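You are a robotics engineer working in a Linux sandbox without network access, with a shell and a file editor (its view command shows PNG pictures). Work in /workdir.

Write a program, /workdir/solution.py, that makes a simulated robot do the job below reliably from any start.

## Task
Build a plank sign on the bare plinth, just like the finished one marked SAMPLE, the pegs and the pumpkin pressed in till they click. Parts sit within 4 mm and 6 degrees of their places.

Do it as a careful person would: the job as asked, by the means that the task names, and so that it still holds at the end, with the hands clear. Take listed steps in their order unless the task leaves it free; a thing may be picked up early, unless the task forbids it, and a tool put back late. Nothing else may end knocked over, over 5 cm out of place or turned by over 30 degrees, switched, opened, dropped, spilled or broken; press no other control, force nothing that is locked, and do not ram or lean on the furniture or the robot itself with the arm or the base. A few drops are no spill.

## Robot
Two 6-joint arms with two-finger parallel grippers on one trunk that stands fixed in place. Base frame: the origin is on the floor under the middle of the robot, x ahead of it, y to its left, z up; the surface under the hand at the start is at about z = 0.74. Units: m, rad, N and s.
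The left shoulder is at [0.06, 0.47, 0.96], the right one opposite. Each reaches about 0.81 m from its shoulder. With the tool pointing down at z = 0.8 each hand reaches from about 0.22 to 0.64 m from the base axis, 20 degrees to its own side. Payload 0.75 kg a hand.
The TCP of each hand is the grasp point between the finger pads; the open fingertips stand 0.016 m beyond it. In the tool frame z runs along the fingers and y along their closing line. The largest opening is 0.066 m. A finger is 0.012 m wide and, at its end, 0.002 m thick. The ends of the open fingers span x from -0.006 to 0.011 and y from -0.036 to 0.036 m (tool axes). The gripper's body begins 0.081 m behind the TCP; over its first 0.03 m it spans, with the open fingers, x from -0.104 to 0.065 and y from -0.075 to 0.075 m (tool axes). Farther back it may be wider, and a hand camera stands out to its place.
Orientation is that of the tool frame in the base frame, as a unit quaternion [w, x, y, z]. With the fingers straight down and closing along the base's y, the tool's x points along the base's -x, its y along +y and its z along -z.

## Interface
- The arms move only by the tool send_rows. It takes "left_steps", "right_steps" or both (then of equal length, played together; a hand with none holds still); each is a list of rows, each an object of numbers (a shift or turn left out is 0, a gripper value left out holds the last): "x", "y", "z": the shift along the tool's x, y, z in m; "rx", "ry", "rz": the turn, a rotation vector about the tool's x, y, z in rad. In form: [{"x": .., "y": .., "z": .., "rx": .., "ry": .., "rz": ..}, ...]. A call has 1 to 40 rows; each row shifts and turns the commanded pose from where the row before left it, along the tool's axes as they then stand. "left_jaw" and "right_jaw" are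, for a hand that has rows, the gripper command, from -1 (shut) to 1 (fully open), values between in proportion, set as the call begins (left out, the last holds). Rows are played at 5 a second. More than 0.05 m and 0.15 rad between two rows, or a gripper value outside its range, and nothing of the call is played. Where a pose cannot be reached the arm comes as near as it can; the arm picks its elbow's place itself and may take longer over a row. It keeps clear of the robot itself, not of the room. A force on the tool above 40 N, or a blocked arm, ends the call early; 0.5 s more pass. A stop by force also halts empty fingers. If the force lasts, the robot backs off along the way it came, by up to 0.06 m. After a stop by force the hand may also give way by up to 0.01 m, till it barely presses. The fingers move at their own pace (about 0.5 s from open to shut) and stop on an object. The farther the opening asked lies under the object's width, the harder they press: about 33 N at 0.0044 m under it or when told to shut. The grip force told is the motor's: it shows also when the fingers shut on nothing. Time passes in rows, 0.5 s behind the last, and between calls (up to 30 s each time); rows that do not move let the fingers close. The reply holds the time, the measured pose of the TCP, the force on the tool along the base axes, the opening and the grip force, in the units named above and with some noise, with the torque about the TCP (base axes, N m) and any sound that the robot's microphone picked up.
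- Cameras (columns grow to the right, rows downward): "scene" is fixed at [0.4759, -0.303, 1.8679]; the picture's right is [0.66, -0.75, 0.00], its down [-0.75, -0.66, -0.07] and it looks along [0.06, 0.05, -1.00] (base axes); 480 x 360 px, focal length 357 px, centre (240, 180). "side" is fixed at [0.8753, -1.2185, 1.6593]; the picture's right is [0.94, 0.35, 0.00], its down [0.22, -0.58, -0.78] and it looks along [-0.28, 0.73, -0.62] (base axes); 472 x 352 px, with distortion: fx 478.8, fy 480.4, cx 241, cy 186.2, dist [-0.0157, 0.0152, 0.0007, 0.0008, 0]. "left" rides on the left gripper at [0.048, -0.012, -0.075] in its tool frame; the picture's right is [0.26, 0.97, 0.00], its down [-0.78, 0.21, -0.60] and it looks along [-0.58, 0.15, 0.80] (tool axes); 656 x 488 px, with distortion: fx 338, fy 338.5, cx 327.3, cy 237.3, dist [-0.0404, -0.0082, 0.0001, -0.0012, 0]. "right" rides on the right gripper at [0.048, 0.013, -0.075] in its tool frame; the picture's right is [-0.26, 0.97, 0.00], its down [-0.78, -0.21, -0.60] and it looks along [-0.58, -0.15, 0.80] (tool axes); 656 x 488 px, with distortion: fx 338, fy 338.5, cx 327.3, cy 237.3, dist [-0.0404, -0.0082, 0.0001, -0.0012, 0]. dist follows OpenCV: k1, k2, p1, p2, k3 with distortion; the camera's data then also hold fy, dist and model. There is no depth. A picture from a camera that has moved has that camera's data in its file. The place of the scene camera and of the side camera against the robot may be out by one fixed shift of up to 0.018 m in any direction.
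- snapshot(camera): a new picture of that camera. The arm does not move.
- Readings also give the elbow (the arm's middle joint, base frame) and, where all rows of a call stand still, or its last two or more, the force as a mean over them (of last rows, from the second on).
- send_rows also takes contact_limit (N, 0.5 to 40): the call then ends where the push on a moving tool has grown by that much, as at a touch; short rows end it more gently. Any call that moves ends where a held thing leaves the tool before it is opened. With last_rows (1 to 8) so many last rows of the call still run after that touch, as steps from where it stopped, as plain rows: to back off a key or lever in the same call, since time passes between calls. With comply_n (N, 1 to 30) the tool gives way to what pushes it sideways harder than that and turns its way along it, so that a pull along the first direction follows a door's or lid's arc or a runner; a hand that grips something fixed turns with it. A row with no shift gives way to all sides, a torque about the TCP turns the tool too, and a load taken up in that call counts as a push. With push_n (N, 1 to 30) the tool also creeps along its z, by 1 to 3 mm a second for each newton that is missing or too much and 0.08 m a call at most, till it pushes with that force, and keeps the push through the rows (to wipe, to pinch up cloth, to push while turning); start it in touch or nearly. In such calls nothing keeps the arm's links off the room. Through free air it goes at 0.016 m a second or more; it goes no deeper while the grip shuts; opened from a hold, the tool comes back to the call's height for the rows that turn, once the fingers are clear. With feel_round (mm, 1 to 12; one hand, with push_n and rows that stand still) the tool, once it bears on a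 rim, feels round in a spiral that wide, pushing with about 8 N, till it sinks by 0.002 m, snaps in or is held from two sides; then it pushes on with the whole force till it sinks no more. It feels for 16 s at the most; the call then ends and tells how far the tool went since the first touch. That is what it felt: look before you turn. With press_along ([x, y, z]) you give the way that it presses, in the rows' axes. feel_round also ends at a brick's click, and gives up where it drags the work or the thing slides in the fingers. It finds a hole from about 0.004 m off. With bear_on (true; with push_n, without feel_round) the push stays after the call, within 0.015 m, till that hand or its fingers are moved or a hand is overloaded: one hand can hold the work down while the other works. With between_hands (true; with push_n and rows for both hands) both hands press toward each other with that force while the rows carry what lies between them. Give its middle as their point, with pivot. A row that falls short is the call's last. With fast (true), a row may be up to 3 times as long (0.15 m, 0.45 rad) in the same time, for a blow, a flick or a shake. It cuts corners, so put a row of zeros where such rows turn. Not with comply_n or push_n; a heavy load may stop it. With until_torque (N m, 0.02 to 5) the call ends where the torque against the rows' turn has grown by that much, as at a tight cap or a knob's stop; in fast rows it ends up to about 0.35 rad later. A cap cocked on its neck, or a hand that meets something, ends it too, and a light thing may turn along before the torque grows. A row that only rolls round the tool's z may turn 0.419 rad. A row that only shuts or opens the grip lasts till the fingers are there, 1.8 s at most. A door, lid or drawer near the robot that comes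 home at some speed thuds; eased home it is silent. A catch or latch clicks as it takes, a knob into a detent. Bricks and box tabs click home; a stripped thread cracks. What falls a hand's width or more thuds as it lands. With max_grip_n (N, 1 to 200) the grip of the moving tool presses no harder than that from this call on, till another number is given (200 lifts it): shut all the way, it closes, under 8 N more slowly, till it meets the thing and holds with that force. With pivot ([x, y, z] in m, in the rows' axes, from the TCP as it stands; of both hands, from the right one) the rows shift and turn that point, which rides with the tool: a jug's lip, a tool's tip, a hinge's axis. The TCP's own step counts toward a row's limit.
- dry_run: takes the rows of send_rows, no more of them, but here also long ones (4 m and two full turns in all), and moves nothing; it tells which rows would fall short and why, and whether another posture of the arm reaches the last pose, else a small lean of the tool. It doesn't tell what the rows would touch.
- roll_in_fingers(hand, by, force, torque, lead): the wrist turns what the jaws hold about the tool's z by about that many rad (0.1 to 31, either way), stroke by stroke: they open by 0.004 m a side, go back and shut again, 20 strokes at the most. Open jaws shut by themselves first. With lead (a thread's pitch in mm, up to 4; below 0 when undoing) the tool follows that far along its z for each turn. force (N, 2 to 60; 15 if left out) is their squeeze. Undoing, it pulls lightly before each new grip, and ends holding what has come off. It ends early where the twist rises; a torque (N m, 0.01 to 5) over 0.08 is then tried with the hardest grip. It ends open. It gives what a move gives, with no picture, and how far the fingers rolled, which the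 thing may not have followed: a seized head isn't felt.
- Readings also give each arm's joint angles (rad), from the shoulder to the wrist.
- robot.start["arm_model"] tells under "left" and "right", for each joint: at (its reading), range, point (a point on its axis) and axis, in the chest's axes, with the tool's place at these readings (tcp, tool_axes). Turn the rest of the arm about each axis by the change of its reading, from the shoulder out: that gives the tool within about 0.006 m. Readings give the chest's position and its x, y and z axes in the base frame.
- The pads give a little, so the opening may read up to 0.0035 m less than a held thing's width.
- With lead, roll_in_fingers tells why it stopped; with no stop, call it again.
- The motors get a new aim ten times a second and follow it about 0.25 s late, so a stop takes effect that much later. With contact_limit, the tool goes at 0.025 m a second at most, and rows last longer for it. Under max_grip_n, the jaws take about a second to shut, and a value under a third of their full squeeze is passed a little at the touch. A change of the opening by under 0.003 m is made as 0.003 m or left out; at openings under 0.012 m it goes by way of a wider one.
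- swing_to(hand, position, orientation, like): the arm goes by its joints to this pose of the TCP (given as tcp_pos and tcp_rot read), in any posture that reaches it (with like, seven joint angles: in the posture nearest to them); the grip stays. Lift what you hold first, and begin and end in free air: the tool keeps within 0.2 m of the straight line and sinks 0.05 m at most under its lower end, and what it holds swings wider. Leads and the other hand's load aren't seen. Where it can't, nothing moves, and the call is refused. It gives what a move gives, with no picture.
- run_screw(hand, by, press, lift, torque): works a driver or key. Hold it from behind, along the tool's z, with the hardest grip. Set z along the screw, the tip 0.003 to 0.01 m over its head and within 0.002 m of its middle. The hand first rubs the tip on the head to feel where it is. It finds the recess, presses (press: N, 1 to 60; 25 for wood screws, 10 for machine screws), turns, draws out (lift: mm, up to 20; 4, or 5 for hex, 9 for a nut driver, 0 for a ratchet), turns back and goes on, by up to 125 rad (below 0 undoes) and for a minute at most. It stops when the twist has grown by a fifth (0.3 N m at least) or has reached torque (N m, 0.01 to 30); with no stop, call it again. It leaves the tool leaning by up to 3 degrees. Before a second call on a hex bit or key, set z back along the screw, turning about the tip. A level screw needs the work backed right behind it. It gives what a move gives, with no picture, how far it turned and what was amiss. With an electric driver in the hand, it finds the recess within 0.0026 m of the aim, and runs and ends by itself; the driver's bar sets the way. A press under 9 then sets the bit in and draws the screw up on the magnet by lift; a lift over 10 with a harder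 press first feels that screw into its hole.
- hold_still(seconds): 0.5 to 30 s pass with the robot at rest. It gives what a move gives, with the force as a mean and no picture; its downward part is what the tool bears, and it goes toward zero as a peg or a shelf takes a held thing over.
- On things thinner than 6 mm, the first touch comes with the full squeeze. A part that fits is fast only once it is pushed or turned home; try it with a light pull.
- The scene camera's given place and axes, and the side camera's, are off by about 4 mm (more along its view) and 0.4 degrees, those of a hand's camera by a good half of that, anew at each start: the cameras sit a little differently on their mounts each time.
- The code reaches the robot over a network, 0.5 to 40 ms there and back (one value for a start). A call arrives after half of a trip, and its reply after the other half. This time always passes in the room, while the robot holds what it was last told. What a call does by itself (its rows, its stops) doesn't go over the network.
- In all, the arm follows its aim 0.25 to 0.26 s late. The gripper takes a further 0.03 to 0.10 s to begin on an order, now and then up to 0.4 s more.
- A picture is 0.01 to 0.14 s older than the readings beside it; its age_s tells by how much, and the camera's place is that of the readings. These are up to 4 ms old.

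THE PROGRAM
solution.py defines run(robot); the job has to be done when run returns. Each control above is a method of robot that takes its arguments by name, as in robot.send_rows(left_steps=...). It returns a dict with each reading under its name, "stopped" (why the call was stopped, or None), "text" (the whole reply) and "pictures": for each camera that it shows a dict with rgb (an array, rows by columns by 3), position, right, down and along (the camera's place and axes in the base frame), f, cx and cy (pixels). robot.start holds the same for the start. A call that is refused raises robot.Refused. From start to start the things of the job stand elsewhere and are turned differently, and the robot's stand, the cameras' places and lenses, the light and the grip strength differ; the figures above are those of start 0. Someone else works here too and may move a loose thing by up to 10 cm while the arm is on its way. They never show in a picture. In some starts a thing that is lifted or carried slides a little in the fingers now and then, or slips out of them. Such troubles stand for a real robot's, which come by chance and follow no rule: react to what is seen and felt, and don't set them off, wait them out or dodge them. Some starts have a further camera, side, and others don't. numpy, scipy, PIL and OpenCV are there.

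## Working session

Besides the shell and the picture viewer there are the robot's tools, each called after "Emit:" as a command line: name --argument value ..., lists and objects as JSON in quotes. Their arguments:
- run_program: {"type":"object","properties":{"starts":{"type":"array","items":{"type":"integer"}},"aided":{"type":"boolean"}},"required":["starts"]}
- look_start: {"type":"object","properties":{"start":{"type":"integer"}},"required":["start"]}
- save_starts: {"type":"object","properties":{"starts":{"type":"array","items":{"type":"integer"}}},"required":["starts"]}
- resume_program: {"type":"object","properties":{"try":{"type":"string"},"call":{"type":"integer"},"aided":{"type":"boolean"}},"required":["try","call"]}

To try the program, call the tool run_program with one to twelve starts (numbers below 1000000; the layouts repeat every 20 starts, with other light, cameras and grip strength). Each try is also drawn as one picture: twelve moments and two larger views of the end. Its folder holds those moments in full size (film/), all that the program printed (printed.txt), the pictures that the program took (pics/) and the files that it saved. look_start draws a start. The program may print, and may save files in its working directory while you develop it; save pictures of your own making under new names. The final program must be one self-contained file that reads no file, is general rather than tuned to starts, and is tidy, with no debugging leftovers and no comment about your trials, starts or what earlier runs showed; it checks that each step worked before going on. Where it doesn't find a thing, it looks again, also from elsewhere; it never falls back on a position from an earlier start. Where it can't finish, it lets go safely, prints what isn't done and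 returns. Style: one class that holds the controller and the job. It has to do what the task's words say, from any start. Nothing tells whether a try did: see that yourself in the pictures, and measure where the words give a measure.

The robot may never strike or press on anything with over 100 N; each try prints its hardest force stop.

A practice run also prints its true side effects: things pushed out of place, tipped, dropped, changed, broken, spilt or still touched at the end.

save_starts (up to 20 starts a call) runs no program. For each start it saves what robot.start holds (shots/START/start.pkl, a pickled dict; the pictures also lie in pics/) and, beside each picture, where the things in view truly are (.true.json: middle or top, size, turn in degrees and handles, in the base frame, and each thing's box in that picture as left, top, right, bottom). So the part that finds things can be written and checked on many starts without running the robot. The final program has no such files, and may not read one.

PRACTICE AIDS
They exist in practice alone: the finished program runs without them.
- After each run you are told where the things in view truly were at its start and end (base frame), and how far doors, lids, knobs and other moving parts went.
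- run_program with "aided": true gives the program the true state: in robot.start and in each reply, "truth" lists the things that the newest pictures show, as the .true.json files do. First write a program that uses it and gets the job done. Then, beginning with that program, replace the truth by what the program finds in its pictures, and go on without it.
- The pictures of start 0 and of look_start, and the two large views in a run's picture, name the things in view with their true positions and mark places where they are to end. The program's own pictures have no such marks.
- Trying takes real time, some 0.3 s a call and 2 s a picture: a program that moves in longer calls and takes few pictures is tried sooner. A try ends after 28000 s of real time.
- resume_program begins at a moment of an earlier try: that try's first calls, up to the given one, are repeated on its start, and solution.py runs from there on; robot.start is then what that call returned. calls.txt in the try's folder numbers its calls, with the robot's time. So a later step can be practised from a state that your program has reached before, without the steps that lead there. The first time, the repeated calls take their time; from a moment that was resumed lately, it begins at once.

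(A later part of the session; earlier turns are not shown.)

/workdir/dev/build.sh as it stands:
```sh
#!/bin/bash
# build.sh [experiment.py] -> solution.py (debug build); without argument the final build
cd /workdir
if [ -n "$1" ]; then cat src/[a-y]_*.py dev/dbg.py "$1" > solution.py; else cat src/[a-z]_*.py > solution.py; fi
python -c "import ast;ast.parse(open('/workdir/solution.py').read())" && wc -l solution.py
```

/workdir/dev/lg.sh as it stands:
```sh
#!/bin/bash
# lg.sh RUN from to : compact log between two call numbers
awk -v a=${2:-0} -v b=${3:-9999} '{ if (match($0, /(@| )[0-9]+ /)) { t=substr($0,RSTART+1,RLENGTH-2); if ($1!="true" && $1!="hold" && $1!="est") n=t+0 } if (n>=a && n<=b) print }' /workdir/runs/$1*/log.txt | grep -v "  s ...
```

Emit:
run_program --starts '[181,183,184,186,187,190,193,194,196,197,198,199]' --aided true

```text
start 181: the program ran to its end; ended at 1135 s after 422 calls; force stops 0; side effects: none; picture: runs/055_start181/film.png
truly, at the start (base frame, m): bare sign plinth middle [0.584, -0.041, 0.753], turned -1.0 degrees; grooved post middle [0.421, -0.238, 0.856], turned -172.0 degrees; grooved post middle [0.434, -0.327, 0.856], turned -82.0 degrees; green plank middle [0.475, 0.261, 0.764], turned -88.0 degrees; orange plank middle [0.579, 0.265, 0.764], turned -88.0 degrees; white plank middle [0.371, 0.256, 0.764], turned -88.0 degrees; red plank middle [0.527, 0.263, 0.764], turned -88.0 degrees; yellow plank middle [0.423, 0.259, 0.764], turned -88.0 degrees; sign cap rail middle [0.364, 0.004, 0.748], turned -72.0 degrees; cream pumpkin peg middle [0.539, -0.467, 0.754], turned -149.0 degrees; cream pumpkin peg middle [0.305, -0.369, 0.774], turned 99.0 degrees; orange wooden pumpkin middle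 [0.271, -0.313, 0.762], turned -38.0 degrees; plank rack middle [0.475, 0.261, 0.746], turned -88.0 degrees; post and peg rack middle [0.378, -0.289, 0.758], turned -82.0 degrees
truly, at the end (base frame, m): bare sign plinth middle [0.353, 0.016, 0.753], turned -1.0 degrees; grooved post middle [0.253, 0.039, 0.846], turned -1.0 degrees; grooved post middle [0.454, 0.036, 0.846], turned 179.0 degrees; green plank middle [0.354, 0.037, 0.784], turned -1.0 degrees; orange plank middle [0.353, 0.038, 0.82], turned -1.0 degrees; white plank middle [0.354, 0.037, 0.856], turned -1.0 degrees; red plank middle [0.354, 0.037, 0.892], turned -1.0 degrees; yellow plank middle [0.353, 0.037, 0.928], turned -1.0 degrees; sign cap rail middle [0.354, 0.038, 0.955], turned 179.0 degrees; cream pumpkin peg middle [0.458, 0.036, 0.962], turned -61.0 degrees; cream pumpkin peg middle [0.249, 0.039, 0.962], turned -74.0 degrees; orange wooden pumpkin middle [0.438, -0.011, 0.777], turned -139.0 degrees
The sign is built.
['125:the fingers have no room with the pumpkin as it is held', "132:the pumpkin can't be set in the way it is held", '345:the peg is not where it should be']
calls 422 sim 1135 real 1571 cpu 131

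start 183: the program ran to its end; ended at 1007 s after 371 calls; force stops 0; side effects: none; picture: runs/055_start183/film.png
truly, at the start (base frame, m): bare sign plinth middle [0.693, -0.223, 0.753], turned -130.0 degrees; grooved post middle [0.435, -0.421, 0.856], turned -157.0 degrees; grooved post middle [0.47, -0.504, 0.856], turned -67.0 degrees; green plank middle [0.503, 0.124, 0.764], turned -85.0 degrees; orange plank middle [0.606, 0.133, 0.764], turned -85.0 degrees; white plank middle [0.399, 0.115, 0.764], turned -85.0 degrees; red plank middle [0.554, 0.128, 0.764], turned -85.0 degrees; yellow plank middle [0.451, 0.12, 0.764], turned -85.0 degrees; sign cap rail middle [0.498, -0.184, 0.748], turned -95.0 degrees; cream pumpkin peg middle [0.366, -0.045, 0.754], turned 124.0 degrees; cream pumpkin peg middle [0.588, -0.448, 0.754], turned -8.0 degrees; orange wooden pumpkin middle [0.416, -0.266, 0.762], turned -62.0 degrees; plank rack middle [0.503, 0.124, 0.746], turned -85.0 degrees; post and peg rack middle [0.406, -0.482, 0.758], turned -67.0 degrees
truly, at the end (base frame, m): bare sign plinth middle [0.352, -0.098, 0.753], turned -32.0 degrees; grooved post middle [0.28, -0.026, 0.846], turned -33.0 degrees; grooved post middle [0.448, -0.134, 0.846], turned 148.0 degrees; green plank middle [0.363, -0.08, 0.784], turned -33.0 degrees; orange plank middle [0.364, -0.08, 0.82], turned -32.0 degrees; white plank middle [0.364, -0.08, 0.856], turned -33.0 degrees; red plank middle [0.364, -0.08, 0.892], turned -33.0 degrees; yellow plank middle [0.363, -0.08, 0.928], turned -32.0 degrees; sign cap rail middle [0.364, -0.08, 0.955], turned 147.0 degrees; cream pumpkin peg middle [0.451, -0.136, 0.962], turned -52.0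 degrees; cream pumpkin peg middle [0.276, -0.024, 0.962], turned 164.0 degrees; orange wooden pumpkin middle [0.41, -0.166, 0.777], turned -11.0 degrees; post and peg rack middle [0.406, -0.482, 0.758], turned -67.0 degrees
The sign is built.
[]
calls 371 sim 1007 real 1364 cpu 106

start 184: the program ran to its end; ended at 1150 s after 429 calls; force stops 0; side effects: none; picture: runs/055_start184/film.png
truly, at the start (base frame, m): bare sign plinth middle [0.567, -0.079, 0.753], turned -76.0 degrees; grooved post middle [0.516, -0.357, 0.856], turned -179.0 degrees; grooved post middle [0.518, -0.447, 0.856], turned -89.0 degrees; green plank middle [0.527, 0.235, 0.764], turned -76.0 degrees; orange plank middle [0.628, 0.26, 0.764], turned -76.0 degrees; white plank middle [0.426, 0.21, 0.764], turned -76.0 degrees; red plank middle [0.577, 0.248, 0.764], turned -76.0 degrees; yellow plank middle [0.476, 0.223, 0.764], turned -76.0 degrees; sign cap rail middle [0.339, -0.125, 0.748], turned 132.0 degrees; cream pumpkin peg middle [0.31, -0.349, 0.754], turned 20.0 degrees; cream pumpkin peg middle [0.55, -0.294, 0.754], turned 113.0 degrees; orange wooden pumpkin middle [0.501, -0.547, 0.762], turned 4.0 degrees; post and peg rack middle [0.467, -0.403, 0.758], turned -89.0 degrees; plank rack middle [0.527, 0.235, 0.746], turned -76.0 degrees
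truly, at the end (base frame, m): bare sign plinth middle [0.363, -0.025, 0.753], turned -17.0 degrees; grooved post middle [0.275, 0.026, 0.846], turned -18.0 degrees; grooved post middle [0.466, -0.034, 0.846], turned 163.0 degrees; green plank middle [0.37, -0.005, 0.784], turned -18.0 degrees; orange plank middle [0.37, -0.004, 0.82], turned -18.0 degrees; white plank middle [0.371, -0.004, 0.856], turned -18.0 degrees; red plank middle [0.371, -0.004, 0.892], turned -18.0 degrees; yellow plank middle [0.371, -0.004, 0.928], turned -18.0 degrees; sign cap rail middle [0.37, -0.004, 0.955], turned 163.0 degrees; cream pumpkin peg middle [0.47, -0.036, 0.963], turned -85.0 degrees; cream pumpkin peg middle [0.271, 0.027, 0.962], turned 180.0 degrees; orange wooden pumpkin middle [0.437, -0.075, 0.777], turned -63.0 degrees; post and peg rack middle [0.467, -0.403, 0.758], turned -89.0 degrees
The sign is built.
['99:the right arm was stopped: stopped in row 8 (right hand): the held thi', '331:the rail is not in its place']
calls 429 sim 1150 real 1573 cpu 137

start 186: the program ran to its end; ended at 1154 s after 425 calls; force stops 0; side effects: none; picture: runs/055_start186/film.png
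truly, at the start (base frame, m): bare sign plinth middle [0.58, -0.11, 0.753], turned 60.0 degrees; grooved post middle [0.485, -0.361, 0.856], turned -179.0 degrees; grooved post middle [0.487, -0.451, 0.856], turned -89.0 degrees; green plank middle [0.502, 0.213, 0.764], turned -86.0 degrees; orange plank middle [0.606, 0.219, 0.764], turned -86.0 degrees; white plank middle [0.398, 0.206, 0.764], turned -86.0 degrees; red plank middle [0.554, 0.216, 0.764], turned -86.0 degrees; yellow plank middle [0.45, 0.209, 0.764], turned -86.0 degrees; sign cap rail middle [0.32, -0.057, 0.748], turned -123.0 degrees; cream pumpkin peg middle [0.327, -0.254, 0.754], turned 148.0 degrees; cream pumpkin peg middle [0.653, -0.416, 0.754], turned -168.0 degrees; orange wooden pumpkin middle [0.329, -0.537, 0.762], turned -127.0 degrees; plank rack middle [0.502, 0.213, 0.746], turned -86.0 degrees; post and peg rack middle [0.436, -0.407, 0.758], turned -89.0 degrees
truly, at the end (base frame, m): bare sign plinth middle [0.358, -0.021, 0.753], turned -14.0 degrees; grooved post middle [0.267, 0.025, 0.846], turned -15.0 degrees; grooved post middle [0.461, -0.025, 0.846], turned 166.0 degrees; green plank middle [0.363, 0.001, 0.784], turned -14.0 degrees; orange plank middle [0.363, 0.0, 0.82], turned -14.0 degrees; white plank middle [0.364, 0.0, 0.856], turned -14.0 degrees; red plank middle [0.363, 0.0, 0.892], turned -14.0 degrees; yellow plank middle [0.363, 0.0, 0.928], turned -14.0 degrees; sign cap rail middle [0.364, 0.001, 0.955], turned -14.0 degrees; cream pumpkin peg middle [0.263, 0.026, 0.962], turned -173.0 degrees; cream pumpkin peg middle [0.464, -0.026, 0.962], turned -46.0 degrees; orange wooden pumpkin middle [0.434, -0.067, 0.777], turned -83.0 degrees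; post and peg rack middle [0.436, -0.407, 0.758], turned -89.0 degrees
The sign is built.
[]
calls 425 sim 1154 real 1587 cpu 143

start 187: the program ran to its end; ended at 1168 s after 441 calls; force stops 0; side effects: none; picture: runs/055_start187/film.png
truly, at the start (base frame, m): bare sign plinth middle [0.465, 0.094, 0.753], turned 0.0 degrees; grooved post middle [0.397, -0.252, 0.856], turned -158.0 degrees; grooved post middle [0.431, -0.336, 0.856], turned -68.0 degrees; green plank middle [0.456, 0.31, 0.764], turned -77.0 degrees; orange plank middle [0.558, 0.333, 0.764], turned -77.0 degrees; white plank middle [0.355, 0.288, 0.764], turned -77.0 degrees; red plank middle [0.507, 0.322, 0.764], turned -77.0 degrees; yellow plank middle [0.406, 0.299, 0.764], turned -77.0 degrees; sign cap rail middle [0.3, -0.066, 0.748], turned 140.0 degrees; cream pumpkin peg middle [0.59, -0.124, 0.754], turned 167.0 degrees; cream pumpkin peg middle [0.487, -0.09, 0.754], turned 167.0 degrees; orange wooden pumpkin middle [0.68, -0.07, 0.762], turned -65.0 degrees; plank rack middle [0.456, 0.31, 0.746], turned -77.0 degrees; post and peg rack middle [0.368, -0.313, 0.758], turned -68.0 degrees
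truly, at the end (base frame, m): bare sign plinth middle [0.361, 0.036, 0.753], turned 2.0 degrees; grooved post middle [0.261, 0.054, 0.846], turned 2.0 degrees; grooved post middle [0.46, 0.061, 0.846], turned -178.0 degrees; green plank middle [0.361, 0.058, 0.784], turned 2.0 degrees; orange plank middle [0.361, 0.058, 0.82], turned 2.0 degrees; white plank middle [0.36, 0.058, 0.856], turned 2.0 degrees; red plank middle [0.36, 0.058, 0.892], turned 2.0 degrees; yellow plank middle [0.36, 0.058, 0.928], turned 2.0 degrees; sign cap rail middle [0.36, 0.057, 0.955], turned 2.0 degrees; cream pumpkin peg middle [0.464, 0.062, 0.962], turned 35.0 degrees; cream pumpkin peg middle [0.257, 0.054, 0.962], turned 45.0 degrees; orange wooden pumpkin middle [0.447, 0.013, 0.777], turned 88.0 degrees
The sign is built.
['104:the pumpkin is not where it should be', "111:the pumpkin can't be moved to a better place", '171:the grasp missed the pumpkin', '185:the pumpkin is not where it should be', '367:the peg is not where it should be']
calls 441 sim 1168 real 1560 cpu 150

start 190: the program ran to its end; ended at 1110 s after 401 calls; force stops 0; side effects: none; picture: runs/055_start190/film.png
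truly, at the start (base frame, m): bare sign plinth middle [0.596, -0.111, 0.753], turned -172.0 degrees; grooved post middle [0.535, -0.355, 0.856], turned 180.0 degrees; grooved post middle [0.535, -0.445, 0.856], turned -90.0 degrees; green plank middle [0.455, 0.094, 0.764], turned -95.0 degrees; orange plank middle [0.559, 0.085, 0.764], turned -95.0 degrees; white plank middle [0.351, 0.102, 0.764], turned -95.0 degrees; red plank middle [0.507, 0.089, 0.764], turned -95.0 degrees; yellow plank middle [0.403, 0.098, 0.764], turned -95.0 degrees; sign cap rail middle [0.571, -0.255, 0.748], turned 179.0 degrees; cream pumpkin peg middle [0.332, -0.303, 0.754], turned -166.0 degrees; cream pumpkin peg middle [0.497, -0.537, 0.754], turned -9.0 degrees; orange wooden pumpkin middle [0.326, -0.19, 0.762], turned -117.0 degrees; plank rack middle [0.455, 0.094, 0.746], turned -95.0 degrees; post and peg rack middle [0.485, -0.4, 0.758], turned -90.0 degrees
truly, at the end (base frame, m): bare sign plinth middle [0.258, 0.043, 0.753], turned 88.0 degrees; grooved post middle [0.24, 0.143, 0.846], turned -92.0 degrees; grooved post middle [0.233, -0.056, 0.846], turned 88.0 degrees; green plank middle [0.236, 0.044, 0.784], turned 88.0 degrees; orange plank middle [0.237, 0.043, 0.82], turned 88.0 degrees; white plank middle [0.237, 0.043, 0.856], turned 88.0 degrees; red plank middle [0.237, 0.043, 0.892], turned 88.0 degrees; yellow plank middle [0.237, 0.043, 0.928], turned 88.0 degrees; sign cap rail middle [0.237, 0.043, 0.955], turned -92.0 degrees; cream pumpkin peg middle [0.233, -0.06, 0.962], turned 149.0 degrees; cream pumpkin peg middle [0.24, 0.146, 0.962], turned -150.0 degrees; orange wooden pumpkin middle [0.288, 0.126, 0.777], turned -93.0 degrees
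The sign is built.
['79:the plinth is not where it should be']
calls 401 sim 1110 real 1441 cpu 129

start 193: the program ran to its end; ended at 1029 s after 378 calls; force stops 0; side effects: none; picture: runs/055_start193/film.png
truly, at the start (base frame, m): bare sign plinth middle [0.574, 0.047, 0.753], turned 123.0 degrees; grooved post middle [0.596, -0.2, 0.856], turned -153.0 degrees; grooved post middle [0.637, -0.28, 0.856], turned -63.0 degrees; green plank middle [0.511, 0.335, 0.764], turned -97.0 degrees; orange plank middle [0.614, 0.323, 0.764], turned -97.0 degrees; white plank middle [0.408, 0.348, 0.764], turned -97.0 degrees; red plank middle [0.563, 0.329, 0.764], turned -97.0 degrees; yellow plank middle [0.46, 0.342, 0.764], turned -97.0 degrees; sign cap rail middle [0.279, 0.079, 0.748], turned 94.0 degrees; cream pumpkin peg middle [0.267, -0.23, 0.754], turned -116.0 degrees; cream pumpkin peg middle [0.396, 0.05, 0.754], turned 126.0 degrees; orange wooden pumpkin middle [0.372, -0.126, 0.762], turned 170.0 degrees; plank rack middle [0.511, 0.335, 0.746], turned -97.0 degrees; post and peg rack middle [0.572, -0.262, 0.758], turned -63.0 degrees
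truly, at the end (base frame, m): bare sign plinth middle [0.282, 0.017, 0.753], turned 88.0 degrees; grooved post middle [0.264, 0.118, 0.846], turned -92.0 degrees; grooved post middle [0.256, -0.082, 0.846], turned 88.0 degrees; green plank middle [0.26, 0.018, 0.784], turned 88.0 degrees; orange plank middle [0.26, 0.018, 0.82], turned 88.0 degrees; white plank middle [0.26, 0.018, 0.856], turned 88.0 degrees; red plank middle [0.26, 0.018, 0.892], turned 88.0 degrees; yellow plank middle [0.26, 0.019, 0.928], turned 88.0 degrees; sign cap rail middle [0.26, 0.018, 0.955], turned 87.0 degrees; cream pumpkin peg middle [0.256, -0.086, 0.962], turned -91.0 degrees; cream pumpkin peg middle [0.264, 0.122, 0.962], turned 36.0 degrees; orange wooden pumpkin middle [0.311, 0.102, 0.777], turned 73.0 degrees
The sign is built.
[]
calls 378 sim 1029 real 1368 cpu 106

start 194: the program ran to its end; ended at 989 s after 365 calls; force stops 0; side effects: none; picture: runs/055_start194/film.png
truly, at the start (base frame, m): bare sign plinth middle [0.621, -0.067, 0.753], turned -70.0 degrees; grooved post middle [0.535, -0.355, 0.856], turned 180.0 degrees; grooved post middle [0.535, -0.445, 0.856], turned -90.0 degrees; green plank middle [0.493, 0.239, 0.764], turned -97.0 degrees; orange plank middle [0.596, 0.226, 0.764], turned -97.0 degrees; white plank middle [0.389, 0.252, 0.764], turned -97.0 degrees; red plank middle [0.544, 0.233, 0.764], turned -97.0 degrees; yellow plank middle [0.441, 0.246, 0.764], turned -97.0 degrees; sign cap rail middle [0.438, -0.057, 0.748], turned 96.0 degrees; cream pumpkin peg middle [0.352, -0.296, 0.754], turned -165.0 degrees; cream pumpkin peg middle [0.685, -0.401, 0.754], turned -63.0 degrees; orange wooden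 pumpkin middle [0.342, -0.42, 0.762], turned 0.0 degrees; plank rack middle [0.493, 0.239, 0.746], turned -97.0 degrees; post and peg rack middle [0.485, -0.4, 0.758], turned -90.0 degrees
truly, at the end (base frame, m): bare sign plinth middle [0.359, 0.004, 0.753], turned -11.0 degrees; grooved post middle [0.265, 0.044, 0.846], turned -11.0 degrees; grooved post middle [0.462, 0.007, 0.846], turned 169.0 degrees; green plank middle [0.364, 0.025, 0.784], turned -10.0 degrees; orange plank middle [0.364, 0.025, 0.82], turned -11.0 degrees; white plank middle [0.364, 0.025, 0.856], turned -11.0 degrees; red plank middle [0.364, 0.025, 0.892], turned -10.0 degrees; yellow plank middle [0.364, 0.025, 0.928], turned -11.0 degrees; sign cap rail middle [0.363, 0.025, 0.955], turned 169.0 degrees; cream pumpkin peg middle [0.261, 0.044, 0.962], turned -177.0 degrees; cream pumpkin peg middle [0.466, 0.006, 0.962], turned -101.0 degrees; orange wooden pumpkin middle [0.438, -0.038, 0.777], turned -72.0 degrees
The sign is built.
[]
calls 365 sim 989 real 1361 cpu 110

start 196: the program ran to its end; ended at 1265 s after 440 calls; force stops 0; side effects: none; picture: runs/055_start196/film.png
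truly, at the start (base frame, m): bare sign plinth middle [0.369, 0.279, 0.753], turned 84.0 degrees; grooved post middle [0.527, -0.227, 0.856], turned 172.0 degrees; grooved post middle [0.515, -0.316, 0.856], turned -98.0 degrees; green plank middle [0.625, 0.364, 0.764], turned -100.0 degrees; orange plank middle [0.727, 0.345, 0.764], turned -100.0 degrees; white plank middle [0.522, 0.383, 0.764], turned -100.0 degrees; red plank middle [0.676, 0.354, 0.764], turned -100.0 degrees; yellow plank middle [0.573, 0.373, 0.764], turned -100.0 degrees; sign cap rail middle [0.526, 0.045, 0.748], turned 172.0 degrees; cream pumpkin peg middle [0.249, -0.212, 0.754], turned -140.0 degrees; cream pumpkin peg middle [0.704, -0.137, 0.754], turned 6.0 degrees; orange wooden pumpkin middle [0.595, -0.058, 0.762], turned -174.0 degrees; plank rack middle [0.625, 0.364, 0.746], turned -100.0 degrees; post and peg rack middle [0.472, -0.265, 0.758], turned -98.0 degrees
truly, at the end (base frame, m): bare sign plinth middle [0.312, 0.073, 0.753], turned 93.0 degrees; grooved post middle [0.285, 0.171, 0.846], turned -87.0 degrees; grooved post middle [0.294, -0.028, 0.846], turned 92.0 degrees; green plank middle [0.29, 0.071, 0.784], turned 92.0 degrees; orange plank middle [0.29, 0.071, 0.82], turned 93.0 degrees; white plank middle [0.29, 0.072, 0.856], turned 93.0 degrees; red plank middle [0.29, 0.072, 0.892], turned 93.0 degrees; yellow plank middle [0.29, 0.072, 0.928], turned 93.0 degrees; sign cap rail middle [0.291, 0.072, 0.955], turned 93.0 degrees; cream pumpkin peg middle [0.285, 0.175, 0.962], turned -179.0 degrees; cream pumpkin peg middle [0.294, -0.032, 0.962], turned -178.0 degrees; orange wooden pumpkin middle [0.334, 0.159, 0.777], turned -23.0 degrees
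The sign is built.
['128:the pumpkin has shifted', '356:the grasp missed the peg', '366:the peg is not where it should be']
calls 440 sim 1265 real 1607 cpu 155

start 197: the program ran to its end; ended at 1036 s after 378 calls; force stops 0; side effects: none; picture: runs/055_start197/film.png
truly, at the start (base frame, m): bare sign plinth middle [0.586, -0.16, 0.753], turned 21.0 degrees; grooved post middle [0.535, -0.355, 0.856], turned 180.0 degrees; grooved post middle [0.535, -0.445, 0.856], turned -90.0 degrees; green plank middle [0.565, 0.244, 0.764], turned -89.0 degrees; orange plank middle [0.669, 0.245, 0.764], turned -89.0 degrees; white plank middle [0.461, 0.243, 0.764], turned -89.0 degrees; red plank middle [0.617, 0.245, 0.764], turned -89.0 degrees; yellow plank middle [0.513, 0.244, 0.764], turned -89.0 degrees; sign cap rail middle [0.41, 0.004, 0.748], turned 0.0 degrees; cream pumpkin peg middle [0.36, -0.296, 0.754], turned 55.0 degrees; cream pumpkin peg middle [0.72, -0.324, 0.754], turned -59.0 degrees; orange wooden pumpkin middle [0.354, -0.452, 0.762], turned 160.0 degrees; post and peg rack middle [0.485, -0.4, 0.758], turned -90.0 degrees
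truly, at the end (base frame, m): bare sign plinth middle [0.364, -0.012, 0.753], turned -11.0 degrees; grooved post middle [0.27, 0.029, 0.846], turned -11.0 degrees; grooved post middle [0.467, -0.01, 0.846], turned 169.0 degrees; green plank middle [0.368, 0.009, 0.784], turned -11.0 degrees; orange plank middle [0.369, 0.009, 0.82], turned -11.0 degrees; white plank middle [0.368, 0.009, 0.856], turned -11.0 degrees; red plank middle [0.368, 0.01, 0.892], turned -11.0 degrees; yellow plank middle [0.368, 0.009, 0.928], turned -11.0 degrees; sign cap rail middle [0.369, 0.009, 0.955], turned -11.0 degrees; cream pumpkin peg middle [0.267, 0.03, 0.962], turned -151.0 degrees; cream pumpkin peg middle [0.471, -0.011, 0.962], turned -133.0 degrees; orange wooden pumpkin middle [0.443, -0.054, 0.777], turned -106.0 degrees
The sign is built.
[]
calls 378 sim 1036 real 1388 cpu 112

start 198: the program ran to its end; ended at 966 s after 357 calls; force stops 0; side effects: none; picture: runs/055_start198/film.png
truly, at the start (base frame, m): bare sign plinth middle [0.402, -0.121, 0.753], turned -17.0 degrees; grooved post middle [0.563, -0.457, 0.856], turned -159.0 degrees; grooved post middle [0.594, -0.542, 0.856], turned -69.0 degrees; green plank middle [0.56, 0.138, 0.764], turned -113.0 degrees; orange plank middle [0.655, 0.097, 0.764], turned -113.0 degrees; white plank middle [0.464, 0.179, 0.764], turned -113.0 degrees; red plank middle [0.608, 0.117, 0.764], turned -113.0 degrees; yellow plank middle [0.512, 0.158, 0.764], turned -113.0 degrees; sign cap rail middle [0.329, -0.398, 0.748], turned 77.0 degrees; cream pumpkin peg middle [0.668, -0.219, 0.754], turned -110.0 degrees; cream pumpkin peg middle [0.466, -0.253, 0.754], turned 25.0 degrees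; orange wooden pumpkin middle [0.679, -0.57, 0.762], turned 16.0 degrees; post and peg rack middle [0.532, -0.517, 0.758], turned -69.0 degrees; plank rack middle [0.56, 0.138, 0.746], turned -113.0 degrees
truly, at the end (base frame, m): bare sign plinth middle [0.289, 0.028, 0.753], turned 94.0 degrees; grooved post middle [0.261, 0.126, 0.846], turned -86.0 degrees; grooved post middle [0.274, -0.073, 0.846], turned 94.0 degrees; green plank middle [0.267, 0.027, 0.784], turned 94.0 degrees; orange plank middle [0.268, 0.027, 0.82], turned 94.0 degrees; white plank middle [0.267, 0.026, 0.856], turned 94.0 degrees; red plank middle [0.267, 0.026, 0.892], turned 94.0 degrees; yellow plank middle [0.267, 0.026, 0.928], turned 94.0 degrees; sign cap rail middle [0.268, 0.027, 0.955], turned -86.0 degrees; cream pumpkin peg middle [0.26, 0.13, 0.963], turned -141.0 degrees; cream pumpkin peg middle [0.274, -0.077, 0.962], turned -172.0 degrees; orange wooden pumpkin middle [0.31, 0.114, 0.777], turned -43.0 degrees; post and peg rack middle [0.532, -0.517, 0.758], turned -69.0 degrees
The sign is built.
['71:the pumpkin is not where it should be', "78:the pumpkin can't be moved to a better place"]
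calls 357 sim 966 real 1286 cpu 117

start 199: the program ran to its end; ended at 959 s after 360 calls; force stops 0; side effects: none; picture: runs/055_start199/film.png
truly, at the start (base frame, m): bare sign plinth middle [0.553, 0.012, 0.753], turned -90.0 degrees; grooved post middle [0.516, -0.232, 0.856], turned -175.0 degrees; grooved post middle [0.523, -0.322, 0.856], turned -85.0 degrees; green plank middle [0.41, 0.298, 0.764], turned -82.0 degrees; orange plank middle [0.513, 0.313, 0.764], turned -82.0 degrees; white plank middle [0.307, 0.283, 0.764], turned -82.0 degrees; red plank middle [0.462, 0.305, 0.764], turned -82.0 degrees; yellow plank middle [0.359, 0.29, 0.764], turned -82.0 degrees; sign cap rail middle [0.38, 0.004, 0.748], turned -55.0 degrees; cream pumpkin peg middle [0.615, -0.349, 0.754], turned -93.0 degrees; cream pumpkin peg middle [0.248, -0.165, 0.754], turned 78.0 degrees; orange wooden pumpkin middle [0.279, -0.059, 0.762], turned 20.0 degrees; plank rack middle [0.41, 0.298, 0.746], turned -82.0 degrees; post and peg rack middle [0.47, -0.281, 0.758], turned -85.0 degrees
truly, at the end (base frame, m): bare sign plinth middle [0.363, 0.072, 0.753], turned -178.0 degrees; grooved post middle [0.463, 0.053, 0.846], turned -178.0 degrees; grooved post middle [0.263, 0.047, 0.846], turned 1.0 degrees; green plank middle [0.364, 0.05, 0.784], turned -178.0 degrees; orange plank middle [0.363, 0.05, 0.82], turned -178.0 degrees; white plank middle [0.364, 0.05, 0.856], turned -178.0 degrees; red plank middle [0.364, 0.05, 0.892], turned -178.0 degrees; yellow plank middle [0.364, 0.05, 0.928], turned -178.0 degrees; sign cap rail middle [0.363, 0.05, 0.955], turned 1.0 degrees; cream pumpkin peg middle [0.259, 0.047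, 0.962], turned -119.0 degrees; cream pumpkin peg middle [0.468, 0.053, 0.962], turned -58.0 degrees; orange wooden pumpkin middle [0.277, 0.096, 0.777], turned -137.0 degrees
The sign is built.
[]
calls 360 sim 959 real 1334 cpu 109
```

```bash
cd /workdir; bash dev/lg.sh 055_start181 112 140 | cut -c1-190; echo ....; bash dev/lg.sh 055_start181 338 356 | cut -c1-190; echo; echo ==184; bash dev/lg.sh 055_start184 90 112 | cut -c1-190; echo ...; bash dev/lg.sh 055_start184 318 352 | cut -c1-190
```

```text
 settle 113 tries 1 left 2.4
 settle 114 tries 1 left 1.6
 shut 115 w 42.5 grip 32.900
 guide 119 f 0 miss [-0.6 -0.4 1.5] rot [-0.1 0.1 0 ] w 42.5
 watch 125 in hand [1.2 -0.3 2.1] mm [-5.5 -10.4 -0.3] deg scatter [0.3]
!! 125 the fingers have no room with the pumpkin as it is held @ mount>mount>seat_knob
> recover left @125 t=365
> recover right @125 t=365
> mount pumpkin @125 t=365
 guide 128 f 0 miss [1.6 -1 1.8] rot [-0.3 0.1 0.2] w 42.1
 settle 129 tries 1 left 1.7
 guide 130 f 1 miss [-0.7 -0.4 2 ] rot [0.1 -0.1 -0.1] w 42.1
> release pumpkin @130 t=384
!! 132 the pumpkin can't be set in the way it is held @ mount>mount
> recover left @132 t=388
> recover right @132 t=388
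> mount pumpkin @132 t=388
> pick @132 t=388
 hold right cost 1.1 at [0 0 1] z [-0.5 0 -0.87] y [0 1 0] skew 10
 see 135 right d 0.4mm 0.0deg ok: 5 bad: ['peg']
 settle 138 tries 1 left 2.6
 settle 139 tries 1 left 1.4
 shut 140 w 42.1 grip 33.100
....
 est rail True [0.3 1.7 0.6] mm [-0.1 0.2 -0.6] deg
 true sign cap rail [1 22 215] -180 0
> mount peg @339 t=905
> pick @339 t=905
 hold right cost 1.8 at [0 0 1.7] z [0.87 0 -0.5 ] y [0 1 0] skew 2
 see 342 right d 0.3mm 0.1deg ok: 2 bad: ['peg']
 see 343 right d 0.1mm 0.0deg ok: 2 bad: ['peg']
 see 345 right d 0.4mm 0.1deg ok: 5 bad: ['peg']
! pick Trouble('the peg is not where it should be')
!! 345 the peg is not where it should be @ mount>mount>fetch>pick>grab>take_hold>take_hold>close_in>lose
> recover left @345 t=924
> recover right @345 t=924
> mount peg @345 t=924
> at_home peg @345 t=924
< at_home False cpu 0.0
> search peg @347 t=929
> fit_part peg @351 t=938
< fit_part (True, array([0.303, -0.369, 0.788]), array([0.29 , -0.912, 0.288])) cpu 2.6
> fit_part peg @353 t=945
< fit_part (True, array([0.303, -0.37 , 0.788]), array([-0.091, 0.114, 0.989])) cpu 4.2
> pick @353 t=945
 hold right cost 1.2 at [0 0 1] z [-0.5 0 -0.87] y [0 1 0] skew 8

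==184
 settle 93 tries 1 left 2.3
 settle 96 tries 3 left 3.2
 push 97 f 3.000 miss [-0.1 -0.2 1 ] z 764.7
 shut 98 w 25.2 grip 26.000
 STOP 99 stopped in row 8 (right hand): the held thing left the tool; the commanded pose is now the measured one
!! 99 the right arm was stopped: stopped in row 8 (right hand): the held thing left the tool; the commanded pose is now the measured one @ draw_near>drag>steer>steer>follow>send
> recover left @99 t=291
> recover right @99 t=291
> draw_near @101 t=292
> drag @101 t=292
 hold right cost 0.0 at [122.2 24.4 24 ] z [0 0.34 -0.94] y [-1 0 0] skew 0
 settle 107 tries 1 left 1.5
 settle 108 tries 1 left 0.9
 push 109 f 3.000 miss [-2.9 -1.1 -3.1] z 760.5
 shut 110 w 25.2 grip 26.200
 push 111 f 2.000 miss [7.4 -7.1 -1.2] z 759.8
...
 watch 321 in hand [0.2 0 -0 ] mm [-0.1 -0.3 0.2] deg scatter [0.2, 0.3]
 settle 325 tries 4 left 2.2
 guide 327 f 0 miss [1 -0 0.8] rot [0.1 -0.3 0 ] w 31.2
 guide 328 f 1 miss [1.2 0.5 0.7] rot [0.2 -0.4 0.2] w 31.2
> release rail plinth @328 t=895
!! 331 the rail is not in its place @ mount>mount
> recover left @331 t=898
> recover right @331 t=898
> mount rail @331 t=898
> pick @331 t=898
 hold left cost 0.6 at [0 0 0] z [0.5 0 -0.87] y [0 1 0] skew 0
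 settle 337 tries 1 left 1.7
 settle 340 tries 3 left 3.6
 shut 341 w 31.2 grip 25.900
 guide 344 f 0 miss [-1 0.9 0.2] rot [-0.4 0.2 0.4] w 31.2
 watch 349 in hand [0.2 0.3 0.3] mm [0.2 0.2 -0.1] deg scatter [0.3, 0.3]
```

```bash
cd /workdir; cat src/a_geometry.py src/c_pictures.py src/z_run.py
```

```text
"""Builds the plank sign on the bare plinth with two soft arms and their cameras.

A Kalman filter holds the poses of all things and the errors of arms and cameras;
every picture updates it by fitting the things' edges. A small planner picks grasps,
viewpoints and paths from that estimate, and each step is checked before the next.
"""
import itertools
import re
from types import SimpleNamespace as Record

import cv2
import numpy as np
from scipy.optimize import linear_sum_assignment
from scipy.sparse import csr_matrix
from scipy.sparse.csgraph import dijkstra
from scipy.spatial import ConvexHull
from scipy.spatial.transform import Rotation

X, Y, Z = np.eye(3)
HANDS = ("left", "right")
OTHER = {"left": "right", "right": "left"}
TABLE = 0.74
CELL, MAP_CORNER, MAP_SIZE = 0.004, (0, -0.8), (400, 260)
SLACK = np.array([0.0005] * 3 + [0.002] * 3)
NUDGE = np.array([0.01, 0.01, 0, 0, 0, 0.08])
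PLAY = np.array([0.002, 0.002, 0.002, 0.02, 0.02, 0.03])
LEAN = np.array([0.002, 0.001, 0.0005, 0.05, 0.005, 0.005])
SLIP = np.array([0.003, 0.0003, 0.003, 0.005, 0.06, 0.005])
SLIDE = np.array([0.008, 0.0005, 0.008, 0.01, 0.2, 0.01])
ROLL = np.array([0, 0, 0, 0.06, 0, 0.06])
TUMBLE = np.array([0.004, 0.004, 0.005, 0.2, 0.2, 0.2])
RACK_PULL, FAR_PLANK, FAR_SLIDE, TIPPED = 0.038, 2.9, 0.075, 0.38
GOOD_FIT, FAIR_FIT, ROUGH, BLOCKED, HOPELESS = 0.7, 0.6, 0.0005, 8.0, 20


class Trouble(Exception):
    """A step didn't work."""


class Blocked(Trouble):
    """A step can't work as things stand."""


def among(thing, things):
    return any(thing is other for other in things)


# ---------------------------------------------------------------- rigid motions

def unit(v):
    v = np.asarray(v, float)
    return v / np.maximum(np.linalg.norm(v, axis=-1, keepdims=True), 1e-12)


def wrap(angle):
    return (angle + np.pi) % (2 * np.pi) - np.pi


def pose(axes=None, place=(0, 0, 0)):
    T = np.eye(4)
    T[:3, 3] = place
    if axes is not None:
        T[:3, :3] = axes
    return T


def shift(*place):
    return pose(None, np.ravel(place))


def turn(vector, about=(0, 0, 0)):
    R = cv2.Rodrigues(np.asarray(vector, float))[0]
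    return pose(R, about - R @ about)


def flat(x, y, yaw, z=TABLE):
    return shift(x, y, z) @ turn(yaw * Z)


def yaw_of(T):
    return np.arctan2(T[1, 0], T[0, 0])


def inv(T):
    return pose(T[:3, :3].T, -T[:3, :3].T @ T[:3, 3])


def move(T, points):
    return np.asarray(points) @ T[:3, :3].T + T[:3, 3]


def twist(v):
    return shift(v[:3]) @ turn(v[3:])


def untwist(T):
    return np.r_[T[:3, 3], Rotation.from_matrix(T[:3, :3]).as_rotvec()]


def between(A, B, part):
    return A @ twist(untwist(inv(A) @ B) * part)


def swing(a, b):
    """The shortest turn, as a rotation vector, from direction a to direction b."""
    axis = np.cross(a, b)
    return unit(axis) * np.arctan2(np.linalg.norm(axis), a @ b)


def adjoint(T):
    R, (x, y, z) = T[:3, :3], T[:3, 3]
    A = np.zeros((6, 6))
    A[:3, :3] = A[3:, 3:] = R
    A[:3, 3:] = np.array([[0, -z, y], [z, 0, -x], [-y, x, 0]]) @ R
    return A


# ---------------------------------------------------------------- arm kinematics

UPPER_ARM, CRANK, FOREARM, WRIST = np.hypot(0.3, 0.06), np.arctan2(0.06, 0.3), 0.3, 0.1997
FLANGE = turn(np.pi / 2 * Y) @ shift(0, 0, WRIST)
LOWEST = np.array([-2.6, -1.5, 0.42, -2.9, 0.22, -2.95])
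HIGHEST = np.array([2.6, 1.23, 2.7, 2.9, 2.0, 2.95])
AIM_RANGE = np.array([[-3.04, -1.8, 0.36, -3.04, 0.1, -3.04], [3.04, 1.21, 3.09, 3.04, 2.18, 3.04]])
STIFFNESS = np.array([180, 170, 290, 70, 110, 25])


def links(q):
    """The frames behind each joint, and the tool's, from the shoulder."""
    waist = turn(q[0] * Z)
    upper = waist @ turn((q[1] + CRANK) * Y)
    fore = upper @ shift(0, 0, UPPER_ARM) @ turn((q[2] - CRANK - np.pi / 2) * Y)
    roll = fore @ shift(FOREARM, 0, 0) @ turn(q[3] * X)
    pitch = roll @ turn(q[4] * Y)
    spin = pitch @ turn(q[5] * X)
    return np.array([waist, upper, fore, roll, pitch, spin, spin @ FLANGE])


def screws(frames):
    """The twist about the origin that each joint makes, one column a joint."""
    axes = frames[np.arange(6), :3, [2, 1, 1, 0, 1, 0]]
    return np.vstack([np.cross(frames[:6, :3, 3], axes).T, axes.T])


def angles(T):
    """Joint angles, elbow up, for tool poses from the shoulder; the arm straight if too far."""
    x, y, z = np.moveaxis(T[..., :3, 3] - T[..., :3, 2] * WRIST, -1, 0)
    cosine = (x * x + y * y + z * z - UPPER_ARM ** 2 - FOREARM ** 2) / (2 * UPPER_ARM * FOREARM)
    bend, waist = np.arccos(np.clip(cosine, -1, 1)), np.arctan2(y, x)
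    lean = np.arctan2(np.hypot(x, y), z) - np.arctan2(FOREARM * np.sin(bend), UPPER_ARM + FOREARM * np.cos(bend))
    c, s, up, out = np.cos(waist), np.sin(waist), np.cos(lean + bend), np.sin(lean + bend)
    fore = np.stack([c * out, s * out, up, -s, c, 0 * c, -c * up, -s * up, out], -1)
    M = fore.reshape(fore.shape[:-1] + (3, 3)) @ T[..., :3, :3]
    return np.stack([waist, lean - CRANK, bend + CRANK, np.arctan2(M[..., 1, 2], -M[..., 2, 2]),
                     np.arccos(np.clip(M[..., 0, 2], -1, 1)), np.arctan2(M[..., 0, 1], -M[..., 0, 0])], -1)


def strain(q):
    """How awkward postures are: infinite beyond the joints' limits, small well within them."""
    room = np.minimum(q - LOWEST, HIGHEST - q)
    return np.where((room > 0).all(-1), np.exp(-np.maximum(room, 0) / 0.17) @ (1, 1, 2, 1, 1, 1), np.inf)


def friction(q):
    """How far from each joint its aim has to lie to bear the arm, and within what band of that it sticks."""
    load = 23 * np.sin(q[1] + CRANK) + 13 * np.sin(q[1] + q[2]) + 2
    return np.array([[0, 1.5 - load, -5, 0, 0, 0], [2.5, 4.5 + 0.58 * abs(load), 8, 2, 2, 0]]) / 1000


def pointing(place, heading, tilt=0.0, roll=0.0):
    """A tool pose with the fingers down, then tilted toward the heading, then rolled."""
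    return shift(place) @ turn(heading * Z) @ turn((np.pi - tilt) * Y) @ turn(roll * Z)


def spaced(path, pace):
    """The postures after the first, filled in so that each is one row from the one before."""
    found = []
    for a, b in zip(path, path[1:]):
        count = 1
        while True:
            steps = [a + (b - a) * k / count for k in range(count + 1)]
            tools = np.array([links(q)[6] for q in steps])
            shifts = np.linalg.norm(np.diff(tools[:, :3, 3], axis=0), axis=1)
            turns = np.linalg.norm(np.diff(tools[:, :3, :3], axis=0), axis=(1, 2)) / np.sqrt(2)
            excess = max(shifts.max() / 0.04, turns.max() / 0.12, np.abs(b - a).max() / count / 0.15) / pace
            if excess <= 1:
                break
            count = max(count + 1, int(count * excess))
        found += steps[1:]
    return found


# ---------------------------------------------------------------- pictures

def tints(rgb):
    r, g, b = np.moveaxis(np.log(rgb + 12), -1, 0)
    return np.stack([r - b, r + b - 2 * g, (r + g + b) * 0.35 / 3], -1)


def likeness(tint, colour):
    """How much of this colour, from 0 to 1, is mixed with the table's."""
    colour = np.float32(colour)
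    part = tint @ colour / (colour @ colour)
    rest = tint - np.clip(part, 0, 1.25)[..., None] * colour
    return np.clip(part, 0, 1) * np.exp(-(rest ** 2).sum(-1) / (0.02 + 0.05 * (colour @ colour)))


def camera_pose(picture):
    u, _, vt = np.linalg.svd(np.array([picture["right"], picture["down"], picture["along"]]).T)
    return pose(u @ vt, picture["position"])


def project(lens, points):
    """Pixels of points given in the camera's frame."""
    depth = np.maximum(points[..., 2], 1e-3)
    x, y = points[..., 0] / depth, points[..., 1] / depth
    k1, k2, p1, p2, k3 = lens.get("dist", (0, 0, 0, 0, 0))
    r = np.minimum(x * x + y * y, 2.0)
    gain = 1 + r * (k1 + r * (k2 + r * k3))
    return np.stack([lens["cx"] + lens["f"] * (x * gain + 2 * p1 * x * y + p2 * (r + 2 * x * x)),
                     lens["cy"] + lens.get("fy", lens["f"]) * (y * gain + p1 * (r + 2 * y * y) + 2 * p2 * x * y)], -1)


def in_picture(lens, points):
    pixels, (rows, columns) = project(lens, points), lens["rgb"].shape[:2]
    return (points[..., 2] > 0.02) & (pixels > 4).all(-1) & (pixels < (columns - 5, rows - 5)).all(-1)


def sample(image, pixels):
    grid = pixels.astype(np.float32).reshape(len(pixels), -1, 2)
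    parts = [cv2.remap(image, grid[k:k + 30000], None, cv2.INTER_LINEAR, borderMode=cv2.BORDER_REPLICATE)
             for k in range(0, len(grid), 30000)]
    return np.concatenate(parts).reshape(pixels.shape[:-1] + image.shape[2:])


def hidden(eye, points, planes):
    """Whether one of the bodies cuts the line of sight to each point."""
    planes = planes[(heights(eye[None], planes)[0] > 0).any(1)]
    at_eye, at_point = heights(eye[None], planes), heights(points, planes)
    which, body = np.nonzero(~((at_eye > 0) & (at_point > 0)).any(2))
    a, b = at_eye[0, body], at_point[which, body]
    cut = a / np.where(a == b, 1e-9, a - b)
    crossed = np.where(a > 0, cut, 0).max(1) < np.where(b > 0, cut, 1).min(1)
    return np.bincount(which[crossed], minlength=len(points)) > 0


def grown(planes, margin):
    return planes - (0, 0, 0, margin)


def contour(form, eye):
    """The edges that face an eye: points, steps along them, edge numbers, model error."""
    if not form.pieces:
        beads = form.beads
        sight = unit(eye - beads[:, :3])
        facing = np.maximum((sight * beads[:, 6:9]).sum(1), (sight * beads[:, 9:12]).sum(1))
        beads = beads[facing > 0.03]
        return beads[:, :3], beads[:, 3:6], beads[:, 12].astype(int), np.zeros(len(beads))
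    sight, found = turn(swing(unit(-eye), Z))[:3, :3], []

    def flatten(points):
        ahead = (points - eye) @ sight.T
        return np.float32(1000 * ahead[:, :2] / ahead[:, 2:])

    for piece, slop in zip(form.pieces, (0.0006, 0.0001)):
        hull = piece[cv2.convexHull(flatten(piece), returnPoints=False).ravel()]
        for a, b in zip(hull, np.roll(hull, -1, 0)):
            count = int(np.linalg.norm(b - a) / 0.0007) + 1
            found += [(*(a + (b - a) * (k + 0.5) / count), *(b - a) / count, len(found) if count > 12 else slop > ROUGH, slop)
                      for k in range(count)]
    found, head = np.array(found), cv2.convexHull(flatten(form.pieces[0]))
    covered = np.array([cv2.pointPolygonTest(head, tuple(at), False) > 0 for at in flatten(found[:, :3]).tolist()])
    ahead = (found[:, 2] < -form.half_height) & (eye[2] < -form.half_height)
    found = found[(found[:, 7] > ROUGH) | ~covered | ahead]
    return found[:, :3], found[:, 3:6], found[:, 6].astype(int), found[:, 7]


def edge_maps(rgb):
    """Edge strength across each of eight directions."""
    image = cv2.GaussianBlur(rgb, (0, 0), 1.0)
    level = cv2.GaussianBlur(image.mean(2), (0, 0), 3) + 30
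    gx, gy = cv2.Sobel(image, -1, 1, 0) / 8, cv2.Sobel(image, -1, 0, 1) / 8
    xx, xy, yy = (cv2.GaussianBlur((a * b).sum(2), (0, 0), 0.8) / level ** 2
                  for a, b in ((gx, gx), (gx, gy), (gy, gy)))
    angle = np.arange(8, dtype=np.float32)[:, None, None] * np.float32(np.pi / 8)
    across = np.cos(angle) ** 2 * xx + np.sin(2 * angle) * xy + np.sin(angle) ** 2 * yy
    power = np.sqrt(np.maximum(across, 0)) - 1.5 * np.sqrt(np.maximum(xx + yy - across, 0))
    power = np.maximum(power - 0.01, 0)
    return np.ascontiguousarray(np.moveaxis(power / (power + 0.05), 0, -1))


def find_edges(rgb, pixels, normals, reach):
    """Places and strengths of the edges met along each normal."""
    steps = np.arange(-reach - 1.5, reach + 1.6, 0.5)
    line = pixels[:, None] + steps[None, :, None] * normals[:, None]
    tangents = (normals[:, ::-1] * (1, -1))[:, None]
    cut = sum(sample(rgb, line + k * tangents) for k in (-1.5, -0.5, 0.5, 1.5)) / 4
    slope = np.linalg.norm(cut[:, 4:] - cut[:, :-4] + cut[:, 3:-1] - cut[:, 1:-3], axis=2) / 3
    level = (cut[:, 4:] + cut[:, :-4]).mean(2) / 2 + 30
    a, b, c = slope[:, :-2], slope[:, 1:-1], slope[:, 2:]
    power = np.where((b >= a) & (b > c), b / level[:, 1:-1], 0)
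    power[power < np.maximum(0.035, 0.25 * power.max(1, keepdims=True))] = 0
    return steps[3:-3] + np.clip(0.25 * (a - c) / np.minimum(a - 2 * b + c, -1e-6), -0.5, 0.5), power


def weighed(marks, weight):
    """What each point of an outline tells of the unknowns, less what a slight swelling of a thing would explain."""
    told, swelling = marks.across.T * weight, marks.swell.T * weight
    return told - told @ marks.swell / (1 + np.diag(swelling @ marks.swell)) @ swelling


def climb(score, mean, spread, rng, first=600, rounds=5):
    """Cross-entropy search for the best score; score takes one guess a row."""
    root, best = np.diag(spread), mean
    for count in [first] + [300] * rounds:
        guesses = np.vstack([best, mean + rng.standard_normal((count, len(mean))) @ root.T])
        marks = score(guesses)
        elite = guesses[np.argsort(-marks)[:24]]
        best, mean = elite[0], elite[:8].mean(0)
        root = np.linalg.cholesky(np.atleast_2d(np.cov(elite.T)) + np.diag(np.square(spread) / 400))
    return best, marks.max()


def probes(parts, rng):
    """Points in and around the coloured bodies of a resting thing: (colour, points, weights)."""
    bodies = [(colour or body.colour, move(T, body.points), move(T, skin(body, 0.004)))
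              for form, T, colour in parts for body in form.solids if colour or body.colour]
    found, whole = [], 1 + 0.35 * (len(bodies) - 1)
    for number, (colour, corners, surface) in enumerate(bodies):
        middle, size = corners.mean(0), np.ptp(corners, axis=0)
        inner = surface[rng.integers(len(surface), size=int(10 + 140 * size.max()))] - middle
        inner = middle + inner * np.maximum(1 - 0.006 / size, 0.3)
        weights = np.full(len(inner), (0.35 if number else 1) / whole / len(inner))
        found.append((colour, inner, weights))
        if corners[:, 2].min() > 0.02 or size[2] > 0.06:
            continue
        hull = corners[ConvexHull(corners[:, :2]).vertices, :2]
        sides = np.roll(hull, -1, 0) - hull
        run = np.r_[0, np.cumsum(np.linalg.norm(sides, axis=1))]
        at = (np.arange(len(inner)) + 0.5) * run[-1] / len(inner)
        k = np.searchsorted(run, at) - 1
        ring = hull[k] + unit(sides[k]) * (at - run[k])[:, None]
        ring += unit(sides[k])[:, ::-1] * (1, -1) * (0.005 + 0.15 * size[2])
        found.append((colour, np.c_[ring, np.full(len(ring), middle[2])], -weights))
    return found



def run(robot):
    SignBuilder(robot).run()
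```

```bash
cd /workdir; bash dev/build.sh; cp solution.py dev/final_a.py; awk '{ if (length($0)>125) n++ } END {print n " lines >125"}' solution.py; grep -n "open(\|truth\|pickle" solution.py
```

```text
2429 solution.py
9 lines >125
```

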